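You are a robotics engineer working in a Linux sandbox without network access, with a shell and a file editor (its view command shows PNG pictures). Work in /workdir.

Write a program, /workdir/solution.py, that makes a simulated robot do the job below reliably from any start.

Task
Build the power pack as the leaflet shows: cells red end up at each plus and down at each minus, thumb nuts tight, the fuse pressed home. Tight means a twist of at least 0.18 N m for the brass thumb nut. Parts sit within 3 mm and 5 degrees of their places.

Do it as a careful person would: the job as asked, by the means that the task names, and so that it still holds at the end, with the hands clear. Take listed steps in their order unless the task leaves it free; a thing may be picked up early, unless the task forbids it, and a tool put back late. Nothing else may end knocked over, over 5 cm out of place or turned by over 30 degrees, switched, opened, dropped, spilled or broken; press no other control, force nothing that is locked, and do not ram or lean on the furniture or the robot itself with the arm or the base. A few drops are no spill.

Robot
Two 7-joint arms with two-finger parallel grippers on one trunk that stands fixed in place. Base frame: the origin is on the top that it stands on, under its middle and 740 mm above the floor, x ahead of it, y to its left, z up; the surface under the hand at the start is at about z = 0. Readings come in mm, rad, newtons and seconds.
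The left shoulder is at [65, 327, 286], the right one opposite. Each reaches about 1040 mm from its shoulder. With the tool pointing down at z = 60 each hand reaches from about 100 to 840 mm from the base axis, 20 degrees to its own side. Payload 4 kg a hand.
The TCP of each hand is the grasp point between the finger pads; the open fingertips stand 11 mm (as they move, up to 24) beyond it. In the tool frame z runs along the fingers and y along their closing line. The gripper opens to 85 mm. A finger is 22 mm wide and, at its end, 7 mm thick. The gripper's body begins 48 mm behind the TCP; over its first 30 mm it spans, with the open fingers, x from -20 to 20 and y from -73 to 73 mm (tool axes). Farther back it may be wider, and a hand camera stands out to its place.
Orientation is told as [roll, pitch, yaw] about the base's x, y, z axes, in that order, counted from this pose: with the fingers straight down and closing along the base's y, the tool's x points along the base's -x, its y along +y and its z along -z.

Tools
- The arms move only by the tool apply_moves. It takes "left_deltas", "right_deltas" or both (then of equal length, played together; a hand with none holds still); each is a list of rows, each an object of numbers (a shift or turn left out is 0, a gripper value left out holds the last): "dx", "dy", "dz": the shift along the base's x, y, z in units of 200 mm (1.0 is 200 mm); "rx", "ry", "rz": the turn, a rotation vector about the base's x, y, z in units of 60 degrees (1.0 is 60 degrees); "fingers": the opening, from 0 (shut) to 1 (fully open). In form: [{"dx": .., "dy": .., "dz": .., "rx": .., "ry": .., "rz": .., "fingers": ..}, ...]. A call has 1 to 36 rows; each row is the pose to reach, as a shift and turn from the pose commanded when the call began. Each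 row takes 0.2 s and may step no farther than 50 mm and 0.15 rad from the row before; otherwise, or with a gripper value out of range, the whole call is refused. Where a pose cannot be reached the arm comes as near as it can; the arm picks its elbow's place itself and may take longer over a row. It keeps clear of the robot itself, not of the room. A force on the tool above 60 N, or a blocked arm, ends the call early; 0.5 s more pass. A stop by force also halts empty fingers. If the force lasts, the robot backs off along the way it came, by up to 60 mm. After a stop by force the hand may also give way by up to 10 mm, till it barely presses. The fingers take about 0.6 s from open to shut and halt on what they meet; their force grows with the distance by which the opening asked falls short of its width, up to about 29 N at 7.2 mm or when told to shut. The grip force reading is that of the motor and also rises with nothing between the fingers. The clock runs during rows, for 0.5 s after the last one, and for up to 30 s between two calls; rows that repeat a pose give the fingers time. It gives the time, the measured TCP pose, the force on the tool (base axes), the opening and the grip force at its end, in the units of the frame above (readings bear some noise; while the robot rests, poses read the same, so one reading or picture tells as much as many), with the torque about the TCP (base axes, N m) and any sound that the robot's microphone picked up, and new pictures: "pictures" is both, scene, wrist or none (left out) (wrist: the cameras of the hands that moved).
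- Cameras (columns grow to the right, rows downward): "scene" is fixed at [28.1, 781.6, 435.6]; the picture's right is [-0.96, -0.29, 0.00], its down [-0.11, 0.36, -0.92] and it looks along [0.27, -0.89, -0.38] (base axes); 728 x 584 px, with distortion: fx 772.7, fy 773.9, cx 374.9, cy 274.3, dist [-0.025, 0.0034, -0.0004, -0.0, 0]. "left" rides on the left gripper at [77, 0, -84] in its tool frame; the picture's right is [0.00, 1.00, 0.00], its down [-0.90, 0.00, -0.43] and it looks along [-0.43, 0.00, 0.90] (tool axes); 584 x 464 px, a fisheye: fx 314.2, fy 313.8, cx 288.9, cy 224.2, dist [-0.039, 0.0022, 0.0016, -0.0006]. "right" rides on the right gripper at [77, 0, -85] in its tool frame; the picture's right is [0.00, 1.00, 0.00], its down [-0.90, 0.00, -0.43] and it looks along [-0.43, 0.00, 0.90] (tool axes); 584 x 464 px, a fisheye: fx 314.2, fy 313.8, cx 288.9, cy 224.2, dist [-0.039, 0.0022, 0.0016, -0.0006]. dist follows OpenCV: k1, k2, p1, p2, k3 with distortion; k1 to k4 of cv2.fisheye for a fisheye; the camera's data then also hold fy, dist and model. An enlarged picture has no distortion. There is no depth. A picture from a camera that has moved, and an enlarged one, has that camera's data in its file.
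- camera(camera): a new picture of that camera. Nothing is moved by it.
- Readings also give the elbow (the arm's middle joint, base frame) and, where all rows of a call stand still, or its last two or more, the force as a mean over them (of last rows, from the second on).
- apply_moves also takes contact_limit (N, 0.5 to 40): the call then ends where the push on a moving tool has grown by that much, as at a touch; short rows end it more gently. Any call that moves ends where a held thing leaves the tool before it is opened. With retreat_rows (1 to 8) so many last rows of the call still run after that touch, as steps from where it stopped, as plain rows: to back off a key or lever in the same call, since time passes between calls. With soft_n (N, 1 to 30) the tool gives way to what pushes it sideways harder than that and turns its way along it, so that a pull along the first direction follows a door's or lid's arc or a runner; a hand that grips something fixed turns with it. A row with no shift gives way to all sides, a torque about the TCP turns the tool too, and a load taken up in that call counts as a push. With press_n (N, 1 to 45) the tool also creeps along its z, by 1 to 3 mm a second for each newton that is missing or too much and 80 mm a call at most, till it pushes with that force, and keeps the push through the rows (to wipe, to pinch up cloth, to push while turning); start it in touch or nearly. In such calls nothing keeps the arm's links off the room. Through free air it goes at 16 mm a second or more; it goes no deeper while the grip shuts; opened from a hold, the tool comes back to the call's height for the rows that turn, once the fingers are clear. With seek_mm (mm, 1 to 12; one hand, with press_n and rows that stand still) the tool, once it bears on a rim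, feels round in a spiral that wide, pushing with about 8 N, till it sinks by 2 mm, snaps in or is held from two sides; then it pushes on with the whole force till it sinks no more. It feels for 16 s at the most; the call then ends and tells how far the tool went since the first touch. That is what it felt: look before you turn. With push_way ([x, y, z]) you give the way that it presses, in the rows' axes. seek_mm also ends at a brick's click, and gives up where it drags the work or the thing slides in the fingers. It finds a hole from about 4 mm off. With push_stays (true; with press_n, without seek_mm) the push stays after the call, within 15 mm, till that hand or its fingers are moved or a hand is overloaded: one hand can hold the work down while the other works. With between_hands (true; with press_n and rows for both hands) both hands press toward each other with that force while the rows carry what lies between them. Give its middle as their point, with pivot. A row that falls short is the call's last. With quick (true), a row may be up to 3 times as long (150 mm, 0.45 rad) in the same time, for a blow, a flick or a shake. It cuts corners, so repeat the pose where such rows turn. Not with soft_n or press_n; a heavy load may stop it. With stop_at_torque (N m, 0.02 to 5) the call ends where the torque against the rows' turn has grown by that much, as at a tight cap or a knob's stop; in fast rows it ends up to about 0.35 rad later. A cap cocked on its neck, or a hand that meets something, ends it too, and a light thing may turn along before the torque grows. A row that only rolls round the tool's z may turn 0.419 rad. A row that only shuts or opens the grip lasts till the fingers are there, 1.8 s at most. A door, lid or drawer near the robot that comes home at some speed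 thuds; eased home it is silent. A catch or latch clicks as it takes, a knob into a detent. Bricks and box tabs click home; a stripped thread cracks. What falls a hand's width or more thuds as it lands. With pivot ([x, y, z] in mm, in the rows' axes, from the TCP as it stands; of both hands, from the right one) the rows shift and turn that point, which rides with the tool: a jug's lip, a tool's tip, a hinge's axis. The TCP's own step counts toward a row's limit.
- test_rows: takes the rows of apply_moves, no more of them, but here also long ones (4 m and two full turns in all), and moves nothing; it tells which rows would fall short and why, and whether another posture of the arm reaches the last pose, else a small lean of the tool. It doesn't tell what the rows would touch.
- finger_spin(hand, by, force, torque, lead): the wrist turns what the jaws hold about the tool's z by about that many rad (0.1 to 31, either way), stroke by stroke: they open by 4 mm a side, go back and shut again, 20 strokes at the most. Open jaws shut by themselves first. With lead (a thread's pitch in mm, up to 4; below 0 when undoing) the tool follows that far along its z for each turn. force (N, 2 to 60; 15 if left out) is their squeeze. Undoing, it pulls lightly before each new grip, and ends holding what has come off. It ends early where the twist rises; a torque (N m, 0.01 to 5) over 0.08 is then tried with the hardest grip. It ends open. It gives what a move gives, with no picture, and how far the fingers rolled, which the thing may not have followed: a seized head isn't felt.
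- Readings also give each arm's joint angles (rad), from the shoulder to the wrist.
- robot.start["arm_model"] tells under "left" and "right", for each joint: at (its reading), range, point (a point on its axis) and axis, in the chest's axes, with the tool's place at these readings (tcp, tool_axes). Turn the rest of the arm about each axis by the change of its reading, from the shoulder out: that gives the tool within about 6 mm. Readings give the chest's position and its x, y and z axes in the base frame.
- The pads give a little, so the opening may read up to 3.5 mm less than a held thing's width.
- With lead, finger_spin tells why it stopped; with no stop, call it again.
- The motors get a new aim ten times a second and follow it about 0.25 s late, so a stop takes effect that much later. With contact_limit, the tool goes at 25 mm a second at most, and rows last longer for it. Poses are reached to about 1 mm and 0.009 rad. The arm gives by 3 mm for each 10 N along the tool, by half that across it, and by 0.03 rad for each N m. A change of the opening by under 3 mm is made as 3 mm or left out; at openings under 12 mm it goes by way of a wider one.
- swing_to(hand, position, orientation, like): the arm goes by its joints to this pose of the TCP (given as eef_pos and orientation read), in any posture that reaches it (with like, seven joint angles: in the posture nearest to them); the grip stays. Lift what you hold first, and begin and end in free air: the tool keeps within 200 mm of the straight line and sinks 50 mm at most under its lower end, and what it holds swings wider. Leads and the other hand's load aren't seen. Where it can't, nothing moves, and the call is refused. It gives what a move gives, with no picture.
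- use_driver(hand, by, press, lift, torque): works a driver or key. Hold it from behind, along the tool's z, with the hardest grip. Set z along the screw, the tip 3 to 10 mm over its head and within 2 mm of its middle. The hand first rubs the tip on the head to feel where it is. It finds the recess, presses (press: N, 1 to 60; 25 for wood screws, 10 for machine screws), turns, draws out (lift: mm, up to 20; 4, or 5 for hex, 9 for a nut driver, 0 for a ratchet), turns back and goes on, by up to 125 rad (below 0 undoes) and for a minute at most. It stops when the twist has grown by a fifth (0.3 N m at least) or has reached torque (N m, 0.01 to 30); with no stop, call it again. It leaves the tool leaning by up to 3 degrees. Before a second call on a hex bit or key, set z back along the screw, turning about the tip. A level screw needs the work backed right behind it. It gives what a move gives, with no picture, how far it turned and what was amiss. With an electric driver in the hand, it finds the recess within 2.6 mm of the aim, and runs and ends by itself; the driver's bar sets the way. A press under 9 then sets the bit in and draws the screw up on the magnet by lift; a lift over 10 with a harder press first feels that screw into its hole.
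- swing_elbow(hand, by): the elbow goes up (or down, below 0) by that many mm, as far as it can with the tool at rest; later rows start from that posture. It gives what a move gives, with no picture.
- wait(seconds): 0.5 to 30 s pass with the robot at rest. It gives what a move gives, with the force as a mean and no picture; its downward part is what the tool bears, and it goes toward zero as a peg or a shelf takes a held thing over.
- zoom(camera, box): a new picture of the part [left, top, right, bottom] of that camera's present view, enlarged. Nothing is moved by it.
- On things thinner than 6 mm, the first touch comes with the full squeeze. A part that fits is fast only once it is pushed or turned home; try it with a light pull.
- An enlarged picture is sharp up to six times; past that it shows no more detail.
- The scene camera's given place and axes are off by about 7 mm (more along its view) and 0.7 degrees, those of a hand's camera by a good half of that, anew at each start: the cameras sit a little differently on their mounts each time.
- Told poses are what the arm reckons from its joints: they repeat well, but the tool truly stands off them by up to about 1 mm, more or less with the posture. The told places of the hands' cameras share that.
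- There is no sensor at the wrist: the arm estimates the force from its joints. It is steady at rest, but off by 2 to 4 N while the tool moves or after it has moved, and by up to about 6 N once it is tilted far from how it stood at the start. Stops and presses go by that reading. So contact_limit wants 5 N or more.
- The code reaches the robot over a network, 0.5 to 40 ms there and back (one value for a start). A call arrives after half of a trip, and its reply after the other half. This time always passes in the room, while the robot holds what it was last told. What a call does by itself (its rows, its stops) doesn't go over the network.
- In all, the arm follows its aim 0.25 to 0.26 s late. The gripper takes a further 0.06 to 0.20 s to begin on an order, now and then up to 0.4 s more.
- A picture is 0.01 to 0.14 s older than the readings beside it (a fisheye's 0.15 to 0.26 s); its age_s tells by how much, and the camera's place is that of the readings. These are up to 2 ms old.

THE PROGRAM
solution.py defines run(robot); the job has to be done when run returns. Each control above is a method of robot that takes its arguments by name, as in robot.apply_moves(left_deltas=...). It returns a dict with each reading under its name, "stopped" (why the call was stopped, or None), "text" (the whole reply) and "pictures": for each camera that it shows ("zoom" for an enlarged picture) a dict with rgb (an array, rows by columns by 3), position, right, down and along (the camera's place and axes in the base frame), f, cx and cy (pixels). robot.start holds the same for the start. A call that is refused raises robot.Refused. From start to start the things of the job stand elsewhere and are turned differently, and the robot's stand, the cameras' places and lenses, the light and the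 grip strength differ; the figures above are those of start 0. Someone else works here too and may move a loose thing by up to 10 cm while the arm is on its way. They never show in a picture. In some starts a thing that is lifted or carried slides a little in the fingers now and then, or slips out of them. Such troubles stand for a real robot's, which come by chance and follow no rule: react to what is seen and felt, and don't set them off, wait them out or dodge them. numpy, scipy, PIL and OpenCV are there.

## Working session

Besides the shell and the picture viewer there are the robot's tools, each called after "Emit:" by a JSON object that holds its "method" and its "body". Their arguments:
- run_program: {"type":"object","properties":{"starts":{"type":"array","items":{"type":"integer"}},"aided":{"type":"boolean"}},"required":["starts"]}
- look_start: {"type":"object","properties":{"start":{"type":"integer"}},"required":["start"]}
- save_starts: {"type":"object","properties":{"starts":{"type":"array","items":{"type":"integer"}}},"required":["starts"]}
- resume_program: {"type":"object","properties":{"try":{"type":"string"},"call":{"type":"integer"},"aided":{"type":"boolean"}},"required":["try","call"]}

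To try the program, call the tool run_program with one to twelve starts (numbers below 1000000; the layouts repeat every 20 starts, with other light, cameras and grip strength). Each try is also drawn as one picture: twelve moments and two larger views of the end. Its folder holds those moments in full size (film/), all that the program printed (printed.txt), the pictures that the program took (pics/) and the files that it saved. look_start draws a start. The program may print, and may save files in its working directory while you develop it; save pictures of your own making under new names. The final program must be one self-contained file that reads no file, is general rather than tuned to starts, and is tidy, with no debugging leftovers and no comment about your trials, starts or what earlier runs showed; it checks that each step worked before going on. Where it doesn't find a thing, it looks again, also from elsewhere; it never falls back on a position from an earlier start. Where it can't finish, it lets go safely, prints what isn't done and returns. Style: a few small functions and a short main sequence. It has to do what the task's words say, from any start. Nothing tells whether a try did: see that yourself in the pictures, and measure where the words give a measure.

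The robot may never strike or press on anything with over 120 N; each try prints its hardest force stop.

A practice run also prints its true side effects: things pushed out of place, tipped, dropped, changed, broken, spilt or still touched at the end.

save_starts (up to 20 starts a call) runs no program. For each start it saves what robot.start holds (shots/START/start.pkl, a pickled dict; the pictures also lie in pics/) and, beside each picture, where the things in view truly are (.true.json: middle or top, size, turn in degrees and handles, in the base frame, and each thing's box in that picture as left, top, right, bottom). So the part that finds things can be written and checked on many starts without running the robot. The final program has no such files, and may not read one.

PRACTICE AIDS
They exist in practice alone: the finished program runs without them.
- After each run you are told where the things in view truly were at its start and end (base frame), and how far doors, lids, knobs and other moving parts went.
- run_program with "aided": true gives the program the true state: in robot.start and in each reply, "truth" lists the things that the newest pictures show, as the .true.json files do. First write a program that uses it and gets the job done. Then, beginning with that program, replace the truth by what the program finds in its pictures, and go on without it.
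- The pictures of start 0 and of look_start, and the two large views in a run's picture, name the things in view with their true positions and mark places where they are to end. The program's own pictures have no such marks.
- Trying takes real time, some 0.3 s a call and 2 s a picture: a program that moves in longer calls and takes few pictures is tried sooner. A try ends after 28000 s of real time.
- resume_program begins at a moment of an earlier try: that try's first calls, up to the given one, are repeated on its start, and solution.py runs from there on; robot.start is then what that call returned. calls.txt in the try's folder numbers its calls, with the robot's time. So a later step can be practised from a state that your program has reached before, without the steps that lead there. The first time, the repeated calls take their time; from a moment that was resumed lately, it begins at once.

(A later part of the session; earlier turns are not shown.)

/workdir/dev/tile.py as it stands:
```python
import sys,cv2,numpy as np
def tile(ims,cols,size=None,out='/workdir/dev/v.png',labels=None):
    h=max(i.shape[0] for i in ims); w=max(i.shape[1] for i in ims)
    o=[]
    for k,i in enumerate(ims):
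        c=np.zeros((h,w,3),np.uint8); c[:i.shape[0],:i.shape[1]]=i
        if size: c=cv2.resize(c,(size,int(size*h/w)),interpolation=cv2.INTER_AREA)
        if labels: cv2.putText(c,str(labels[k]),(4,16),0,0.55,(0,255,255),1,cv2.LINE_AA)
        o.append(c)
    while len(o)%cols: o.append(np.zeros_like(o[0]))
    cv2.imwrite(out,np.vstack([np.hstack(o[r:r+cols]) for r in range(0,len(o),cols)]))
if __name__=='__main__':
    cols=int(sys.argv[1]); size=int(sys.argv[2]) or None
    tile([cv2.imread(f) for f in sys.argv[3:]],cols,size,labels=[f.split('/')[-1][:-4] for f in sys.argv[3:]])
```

Emit:
{"method": "run_program", "body": {"starts": [313,314,316,319,320,321]}}

```text
start 313: the program ran to its end; ended at 1348 s after 669 calls; force stops 0; side effects: none; picture: runs/056_start313/film.png
truly, at the start (base frame, mm): power pack chassis middle [216.0, -3.0, 45.0], turned -126.0 degrees; pack cell middle [261.0, 270.0, 41.0], turned -89.0 degrees; pack cell middle [263.0, 200.0, 41.0], turned -89.0 degrees; pack cell middle [311.0, 271.0, 41.0], turned -89.0 degrees; pack cell middle [313.0, 201.0, 41.0], turned -89.0 degrees; pack cell middle [361.0, 272.0, 41.0], turned -89.0 degrees; pack cell middle [363.0, 202.0, 41.0], turned -89.0 degrees; pack cell middle [411.0, 273.0, 41.0], turned -89.0 degrees; pack cell middle [413.0, 203.0, 41.0], turned -89.0 degrees; contact plate middle [420.0, -249.0, 28.0], turned -86.0 degrees; spacer tube middle [322.0, -206.0, 42.0], turned -86.0 degrees; spacer tube middle [329.0, -306.0, 42.0], turned -86.0 degrees; brass thumb nut middle [193.0, -183.0, 16.0], turned 165.0 degrees; brass thumb nut middle [214.0, -342.0, 16.0], turned 111.0 degrees; yellow fuse middle [201.0, -245.0, 13.0], turned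 106.0 degrees; pack cells board middle [337.0, 236.0, 12.0], turned -89.0 degrees
truly, at the end (base frame, mm): power pack chassis middle [216.0, -4.0, 45.0], turned -128.0 degrees; pack cell middle [223.0, -25.0, 40.0], turned -84.0 degrees; pack cell middle [207.0, -44.0, 40.0], turned -175.0 degrees; pack cell middle [238.0, -5.0, 40.0], turned -127.0 degrees; pack cell middle [254.0, 15.0, 40.0], turned -68.0 degrees; contact plate middle [216.0, -4.0, 81.0], turned -128.0 degrees; spacer tube middle [258.0, 51.0, 38.0], turned -83.0 degrees; spacer tube middle [175.0, -57.0, 38.0], turned -92.0 degrees; brass thumb nut middle [175.0, -57.0, 84.0], turned 137.0 degrees; yellow fuse middle [216.0, -5.0, 93.0], turned -128.0 degrees; blue work shirt middle [296.0, 641.0, 41.0], its own corners (two of the hem, then the upper outer ends) [[340.0, 776.0, 2.0], [314.0, 640.0, 1.0], [220.0, 726.0, 3.0], [374.0, 710.0, 1.0]], the middle of its top edge [288.0, 502.0, 9.0], 13% lying open
Trouble: the fingers did not close on the thumb nut.

start 314: the program ran to its end; ended at 1293 s after 617 calls; force stops 0; side effects: none; picture: runs/056_start314/film.png
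truly, at the start (base frame, mm): power pack chassis middle [339.0, -94.0, 45.0], turned 5.0 degrees; pack cell middle [261.0, 248.0, 41.0], turned -92.0 degrees; pack cell middle [258.0, 178.0, 41.0], turned -92.0 degrees; pack cell middle [311.0, 246.0, 41.0], turned -92.0 degrees; pack cell middle [308.0, 176.0, 41.0], turned -92.0 degrees; pack cell middle [361.0, 244.0, 41.0], turned -92.0 degrees; pack cell middle [358.0, 174.0, 41.0], turned -92.0 degrees; pack cell middle [411.0, 242.0, 41.0], turned -92.0 degrees; pack cell middle [408.0, 173.0, 41.0], turned -92.0 degrees; contact plate middle [426.0, -304.0, 28.0], turned -91.0 degrees; spacer tube middle [331.0, -253.0, 42.0], turned -91.0 degrees; spacer tube middle [330.0, -353.0, 42.0], turned -91.0 degrees; brass thumb nut middle [217.0, -255.0, 16.0], turned 167.0 degrees; brass thumb nut middle [213.0, -412.0, 16.0], turned 173.0 degrees; yellow fuse middle [207.0, -310.0, 13.0], turned -146.0 degrees; pack parts board middle [331.0, -303.0, 14.0], turned -91.0 degrees
truly, at the end (base frame, mm): power pack chassis middle [339.0, -95.0, 45.0], turned 2.0 degrees; pack cell middle [351.0, -77.0, 40.0], turned -92.0 degrees; pack cell middle [326.0, -78.0, 40.0], turned -92.0 degrees; pack cell middle [377.0, -112.0, 40.0], turned -91.0 degrees; pack cell middle [376.0, -76.0, 40.0], turned -90.0 degrees; pack cell middle [352.0, -114.0, 40.0], turned -102.0 degrees; pack cell middle [301.0, -78.0, 40.0], turned -47.0 degrees; pack cell middle [327.0, -114.0, 40.0], turned -31.0 degrees; pack cell middle [301.0, -115.0, 40.0], turned -133.0 degrees; contact plate middle [339.0, -96.0, 81.0], turned 1.0 degrees; spacer tube middle [407.0, -94.0, 38.0], turned -93.0 degrees; spacer tube middle [271.0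, -97.0, 38.0], turned -95.0 degrees; brass thumb nut middle [407.0, -93.0, 84.0], turned 132.0 degrees; brass thumb nut middle [271.0, -97.0, 84.0], turned 60.0 degrees; yellow fuse middle [340.0, -96.0, 93.0], turned 1.0 degrees; blue work shirt middle [296.0, 590.0, 41.0], its own corners (two of the hem, then the upper outer ends) [[340.0, 726.0, 2.0], [314.0, 590.0, 1.0], [220.0, 676.0, 3.0], [374.0, 660.0, 1.0]], the middle of its top edge [288.0, 452.0, 9.0], 13% lying open

start 316: the program ran to its end; ended at 1594 s after 753 calls; force stops 0; side effects: none; picture: runs/056_start316/film.png
truly, at the start (base frame, mm): power pack chassis middle [167.0, -30.0, 45.0], turned -137.0 degrees; pack cell middle [202.0, 295.0, 41.0], turned -86.0 degrees; pack cell middle [207.0, 225.0, 41.0], turned -86.0 degrees; pack cell middle [252.0, 298.0, 41.0], turned -86.0 degrees; pack cell middle [257.0, 228.0, 41.0], turned -86.0 degrees; pack cell middle [302.0, 301.0, 41.0], turned -86.0 degrees; pack cell middle [307.0, 231.0, 41.0], turned -86.0 degrees; pack cell middle [352.0, 304.0, 41.0], turned -86.0 degrees; pack cell middle [357.0, 234.0, 41.0], turned -86.0 degrees; contact plate middle [372.0, -283.0, 28.0], turned -87.0 degrees; spacer tube middle [275.0, -238.0, 42.0], turned -87.0 degrees; spacer tube middle [280.0, -338.0, 42.0], turned -87.0 degrees; brass thumb nut middle [146.0, -237.0, 16.0], turned -64.0 degrees; brass thumb nut middle [192.0, -337.0, 16.0], turned 74.0 degrees; yellow fuse middle [147.0, -290.0, 13.0], turned -142.0 degrees; power pack leaflet middle [551.0, -3.0, 133.0], turned -90.0 degrees
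truly, at the end (base frame, mm): power pack chassis middle [167.0, -28.0, 45.0], turned -140.0 degrees; pack cell middle [166.0, -6.0, 40.0], turned -3.0 degrees; pack cell middle [150.0, -66.0, 40.0], turned -73.0 degrees; pack cell middle [146.0, -22.0, 40.0], turned -50.0 degrees; pack cell middle [127.0, -38.0, 40.0], turned 14.0 degrees; pack cell middle [185.0, 9.0, 40.0], turned -122.0 degrees; contact plate middle [168.0, -28.0, 81.0], turned -141.0 degrees; spacer tube middle [219.0, 15.0, 38.0], turned -98.0 degrees; spacer tube middle [115.0, -71.0, 38.0], turned -75.0 degrees; brass thumb nut middle [115.0, -72.0, 84.0], turned -113.0 degrees; brass thumb nut middle [220.0, 15.0, 84.0], turned 49.0 degrees; yellow fuse middle [167.0, -28.0, 93.0], turned -141.0 degrees; blue work shirt middle [246.0, 641.0, 41.0], its own corners (two of the hem, then the upper outer ends) [[290.0, 776.0, 2.0], [264.0, 640.0, 1.0], [170.0, 726.0, 3.0], [324.0, 710.0, 1.0]], the middle of its top edge [238.0, 502.0, 9.0], 13% lying open
Trouble: neither hand can get there.
Trouble: neither hand can get there.
Trouble: neither hand can get there.
Trouble: neither hand can get there.

start 319: the program ran to its end; ended at 1507 s after 712 calls; force stops 0; side effects: none; picture: runs/056_start319/film.png
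truly, at the start (base frame, mm): power pack chassis middle [315.0, -44.0, 45.0], turned 16.0 degrees; pack cell middle [257.0, 298.0, 41.0], turned -90.0 degrees; pack cell middle [257.0, 228.0, 41.0], turned -90.0 degrees; pack cell middle [307.0, 298.0, 41.0], turned -90.0 degrees; pack cell middle [307.0, 228.0, 41.0], turned -90.0 degrees; pack cell middle [357.0, 298.0, 41.0], turned -90.0 degrees; pack cell middle [357.0, 228.0, 41.0], turned -90.0 degrees; pack cell middle [407.0, 299.0, 41.0], turned -90.0 degrees; pack cell middle [455.0, 216.0, 41.0], turned 50.0 degrees; contact plate middle [430.0, -266.0, 28.0], turned -90.0 degrees; spacer tube middle [335.0, -216.0, 42.0], turned -90.0 degrees; spacer tube middle [335.0, -316.0, 42.0], turned -90.0 degrees; brass thumb nut middle [218.0, -209.0, 16.0], turned -25.0 degrees; brass thumb nut middle [205.0, -379.0, 16.0], turned -141.0 degrees; yellow fuse middle [191.0, -298.0, 13.0], turned -67.0 degrees; pack cells board middle [332.0, 263.0, 12.0], turned -90.0 degrees
truly, at the end (base frame, mm): power pack chassis middle [315.0, -46.0, 45.0], turned 12.0 degrees; pack cell middle [325.0, -26.0, 40.0], turned -91.0 degrees; pack cell middle [300.0, -30.0, 40.0], turned -93.0 degrees; pack cell middle [349.0, -21.0, 40.0], turned -152.0 degrees; pack cell middle [275.0, -35.0, 40.0], turned 75.0 degrees; contact plate middle [316.0, -46.0, 81.0], turned 11.0 degrees; spacer tube middle [248.0, -60.0, 38.0], turned -99.0 degrees; spacer tube middle [382.0, -32.0, 38.0], turned -51.0 degrees; brass thumb nut middle [382.0, -32.0, 84.0], turned -38.0 degrees; brass thumb nut middle [249.0, -60.0, 84.0], turned 145.0 degrees; yellow fuse middle [317.0, -46.0, 93.0], turned 11.0 degrees; blue work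 shirt middle [296.0, 640.0, 41.0], its own corners (two of the hem, then the upper outer ends) [[340.0, 776.0, 2.0], [314.0, 640.0, 1.0], [220.0, 726.0, 3.0], [374.0, 710.0, 1.0]], the middle of its top edge [288.0, 502.0, 9.0], 13% lying open
Trouble: the fingers did not close on the fuse.

start 320: the program ran to its end; ended at 1596 s after 702 calls; force stops 0; side effects: none; picture: runs/056_start320/film.png
truly, at the start (base frame, mm): power pack chassis middle [226.0, 34.0, 45.0], turned -150.0 degrees; pack cell middle [258.0, 332.0, 41.0], turned -92.0 degrees; pack cell middle [256.0, 262.0, 41.0], turned -92.0 degrees; pack cell middle [308.0, 330.0, 41.0], turned -92.0 degrees; pack cell middle [306.0, 260.0, 41.0], turned -92.0 degrees; pack cell middle [358.0, 329.0, 41.0], turned -92.0 degrees; pack cell middle [356.0, 259.0, 41.0], turned -92.0 degrees; pack cell middle [408.0, 327.0, 41.0], turned -92.0 degrees; pack cell middle [406.0, 257.0, 41.0], turned -92.0 degrees; contact plate middle [422.0, -225.0, 28.0], turned -92.0 degrees; spacer tube middle [329.0, -171.0, 42.0], turned -92.0 degrees; spacer tube middle [325.0, -271.0, 42.0], turned -92.0 degrees; brass thumb nut middle [195.0, -127.0, 16.0], turned 7.0 degrees; brass thumb nut middle [196.0, -320.0, 16.0], turned -49.0 degrees; yellow fuse middle [235.0, -265.0, 13.0], turned -18.0 degrees; power pack leaflet middle [601.0, 34.0, 133.0], turned -91.0 degrees
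truly, at the end (base frame, mm): power pack chassis middle [224.0, 33.0, 45.0], turned -151.0 degrees; pack cell middle [204.0, 43.0, 40.0], turned -48.0 degrees; pack cell middle [221.0, 12.0, 40.0], turned 14.0 degrees; pack cell middle [226.0, 55.0, 40.0], turned -90.0 degrees; pack cell middle [244.0, 23.0, 40.0], turned -77.0 degrees; pack cell middle [200.0, 0.0, 40.0], turned -43.0 degrees; pack cell middle [266.0, 35.0, 40.0], turned -107.0 degrees; pack cell middle [182.0, 31.0, 40.0], turned -108.0 degrees; pack cell middle [248.0, 67.0, 40.0], turned -152.0 degrees; contact plate middle [223.0, 32.0, 81.0], turned -152.0 degrees; spacer tube middle [165.0, 1.0, 38.0], turned -95.0 degrees; spacer tube middle [284.0, 66.0, 38.0], turned -76.0 degrees; brass thumb nut middle [164.0, 0.0, 84.0], turned -30.0 degrees; brass thumb nut middle [284.0, 66.0, 84.0], turned -104.0 degrees; yellow fuse middle [224.0, 32.0, 93.0], turned -152.0 degrees; blue work shirt middle [296.0, 691.0, 41.0], its own corners (two of the hem, then the upper outer ends) [[340.0, 826.0, 2.0], [314.0, 690.0, 1.0], [220.0, 776.0, 3.0], [374.0, 760.0, 1.0]], the middle of its top edge [288.0, 552.0, 9.0], 13% lying open
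Trouble: the left hand did not get there: stopped in row 3 (left hand): the held thing left the tool; the commanded pose is now the measured one.

start 321: the program ran to its end; ended at 1412 s after 695 calls; force stops 0; side effects: none; picture: runs/056_start321/film.png
truly, at the start (base frame, mm): power pack chassis middle [274.0, -63.0, 45.0], turned -48.0 degrees; pack cell middle [205.0, 240.0, 41.0], turned -113.0 degrees; pack cell middle [254.0, 174.0, 41.0], turned -89.0 degrees; pack cell middle [303.0, 245.0, 41.0], turned -89.0 degrees; pack cell middle [304.0, 175.0, 41.0], turned -89.0 degrees; pack cell middle [353.0, 246.0, 41.0], turned -89.0 degrees; pack cell middle [354.0, 176.0, 41.0], turned -89.0 degrees; pack cell middle [403.0, 247.0, 41.0], turned -89.0 degrees; pack cell middle [456.0, 164.0, 41.0], turned 24.0 degrees; contact plate middle [430.0, -316.0, 28.0], turned -90.0 degrees; spacer tube middle [335.0, -266.0, 42.0], turned -90.0 degrees; spacer tube middle [335.0, -366.0, 42.0], turned -90.0 degrees; brass thumb nut middle [247.0, -213.0, 16.0], turned 113.0 degrees; brass thumb nut middle [199.0, -394.0, 16.0], turned 137.0 degrees; yellow fuse middle [208.0, -313.0, 13.0], turned -55.0 degrees; pack parts board middle [335.0, -316.0, 14.0], turned -90.0 degrees
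truly, at the end (base frame, mm): power pack chassis middle [274.0, -64.0, 45.0], turned -50.0 degrees; pack cell middle [312.0, -81.0, 40.0], turned -96.0 degrees; pack cell middle [295.0, -62.0, 40.0], turned -25.0 degrees; pack cell middle [263.0, -24.0, 40.0], turned -123.0 degrees; pack cell middle [280.0, -43.0, 40.0], turned -96.0 degrees; contact plate middle [273.0, -65.0, 81.0], turned -50.0 degrees; spacer tube middle [317.0, -116.0, 38.0], turned -105.0 degrees; spacer tube middle [229.0, -13.0, 38.0], turned -81.0 degrees; brass thumb nut middle [229.0, -13.0, 84.0], turned 111.0 degrees; yellow fuse middle [273.0, -65.0, 93.0], turned -50.0 degrees; blue work shirt middle [296.0, 590.0, 41.0], its own corners (two of the hem, then the upper outer ends) [[340.0, 726.0, 2.0], [314.0, 590.0, 1.0], [220.0, 676.0, 3.0], [374.0, 660.0, 1.0]], the middle of its top edge [288.0, 452.0, 9.0], 13% lying open
Trouble: the fingers did not close on the fuse.
```

```bash
cd /workdir && D="runs/055_start312 runs/055_start315 runs/055_start317 runs/055_start318 $(ls -d runs/056_start*)"; F=""; for d in $D; do cmp -s $d/solution.py solution.py && echo "$d same file, not-done lines: $(grep -c 'Not done' $d/printed.txt)"; F="$F $(ls $d/pics/*.png | tail -2 | head -1)"; done; python dev/tile.py 5 310 $F; cp dev/v.png dev/v1.png
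python - $D <<'EOF'
import sys, glob, cv2, numpy as np
sys.path.insert(0, 'dev'); from tile import tile
ims, labels = [], []
for d in sys.argv[1:]:
    best = None
    for f in sorted(glob.glob(d + '/pics/*_zoom.png'))[60:]:
        im = cv2.imread(f); h = cv2.cvtColor(cv2.resize(im, (120, 120)), cv2.COLOR_BGR2HSV)
        green = ((h[..., 0] > 55) & (h[..., 0] < 90) & (h[..., 1] > 110)).mean()
        purple = ((h[..., 0] > 118) & (h[..., 0] < 150) & (h[..., 1] > 90)).mean()
        if green > 0.04 and best is not None and seen > 12: break
        if purple > 0.03 and green < 0.002:
            seen = seen + 1 if best is not None else 1
            best = (best or [])[-1:] + [im]
    ims.append(best[0]); labels.append(d[-3:])
tile(ims, 5, 310, out='dev/v2.png', labels=labels)
EOF
grep -n -E "open\(|pickle|truth|#.*start[0-9]" solution.py | head
```

```text
runs/055_start312 same file, not-done lines: 0
runs/055_start315 same file, not-done lines: 0
runs/055_start317 same file, not-done lines: 0
runs/055_start318 same file, not-done lines: 0
runs/056_start313 same file, not-done lines: 0
runs/056_start314 same file, not-done lines: 0
runs/056_start316 same file, not-done lines: 0
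runs/056_start319 same file, not-done lines: 0
runs/056_start320 same file, not-done lines: 0
runs/056_start321 same file, not-done lines: 0
```

View /workdir/dev/v1.png

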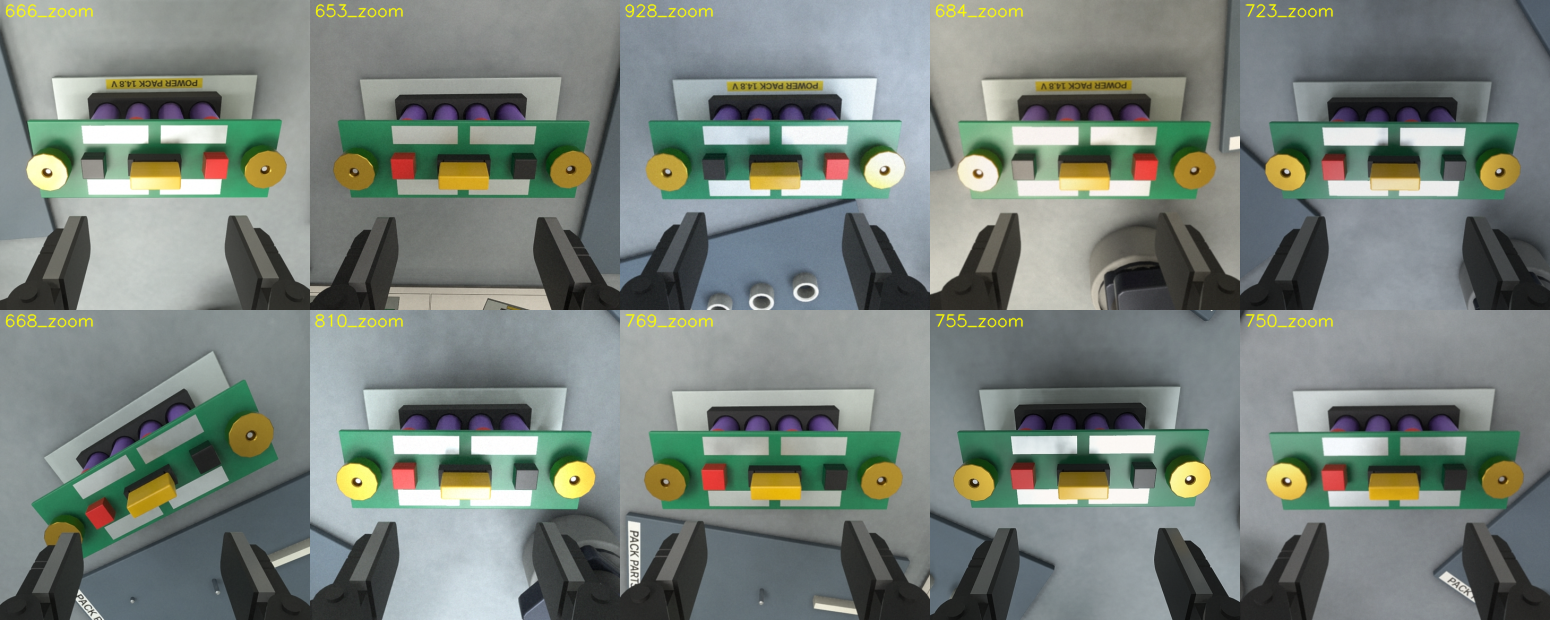

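View /workdir/dev/v2.png

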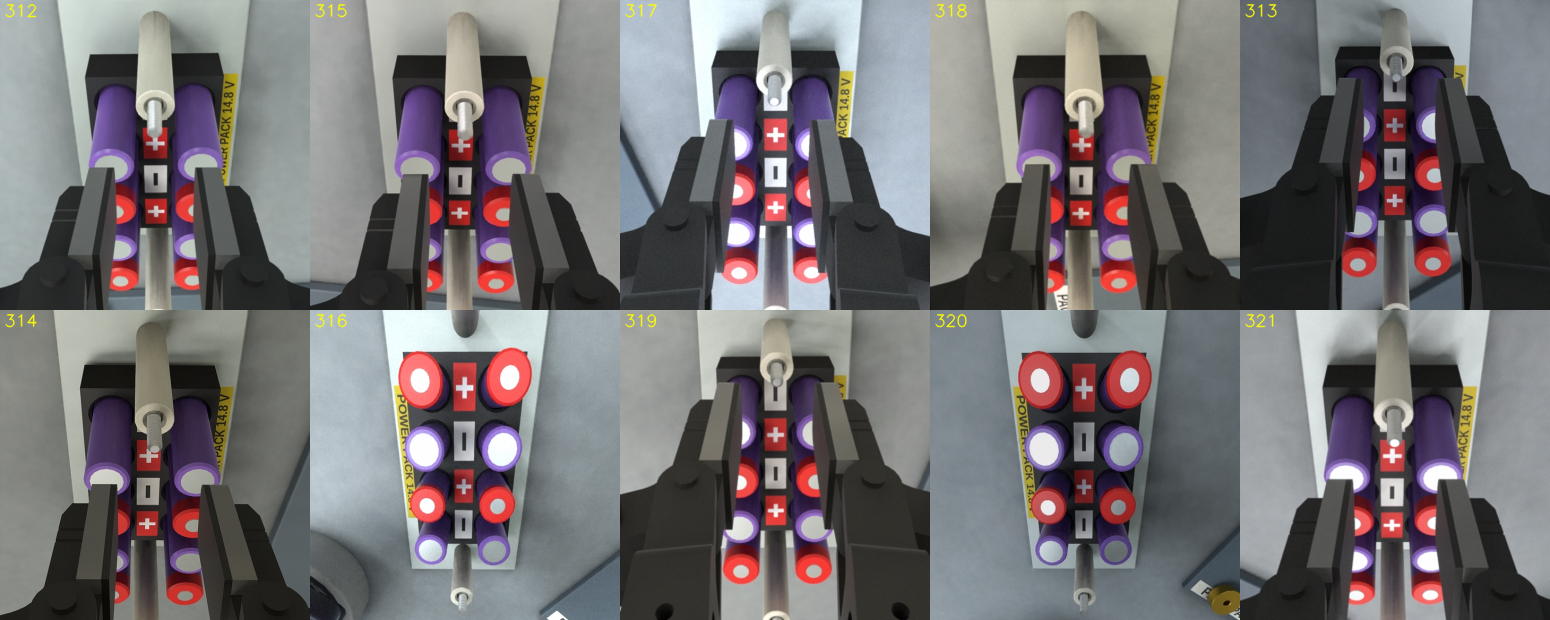

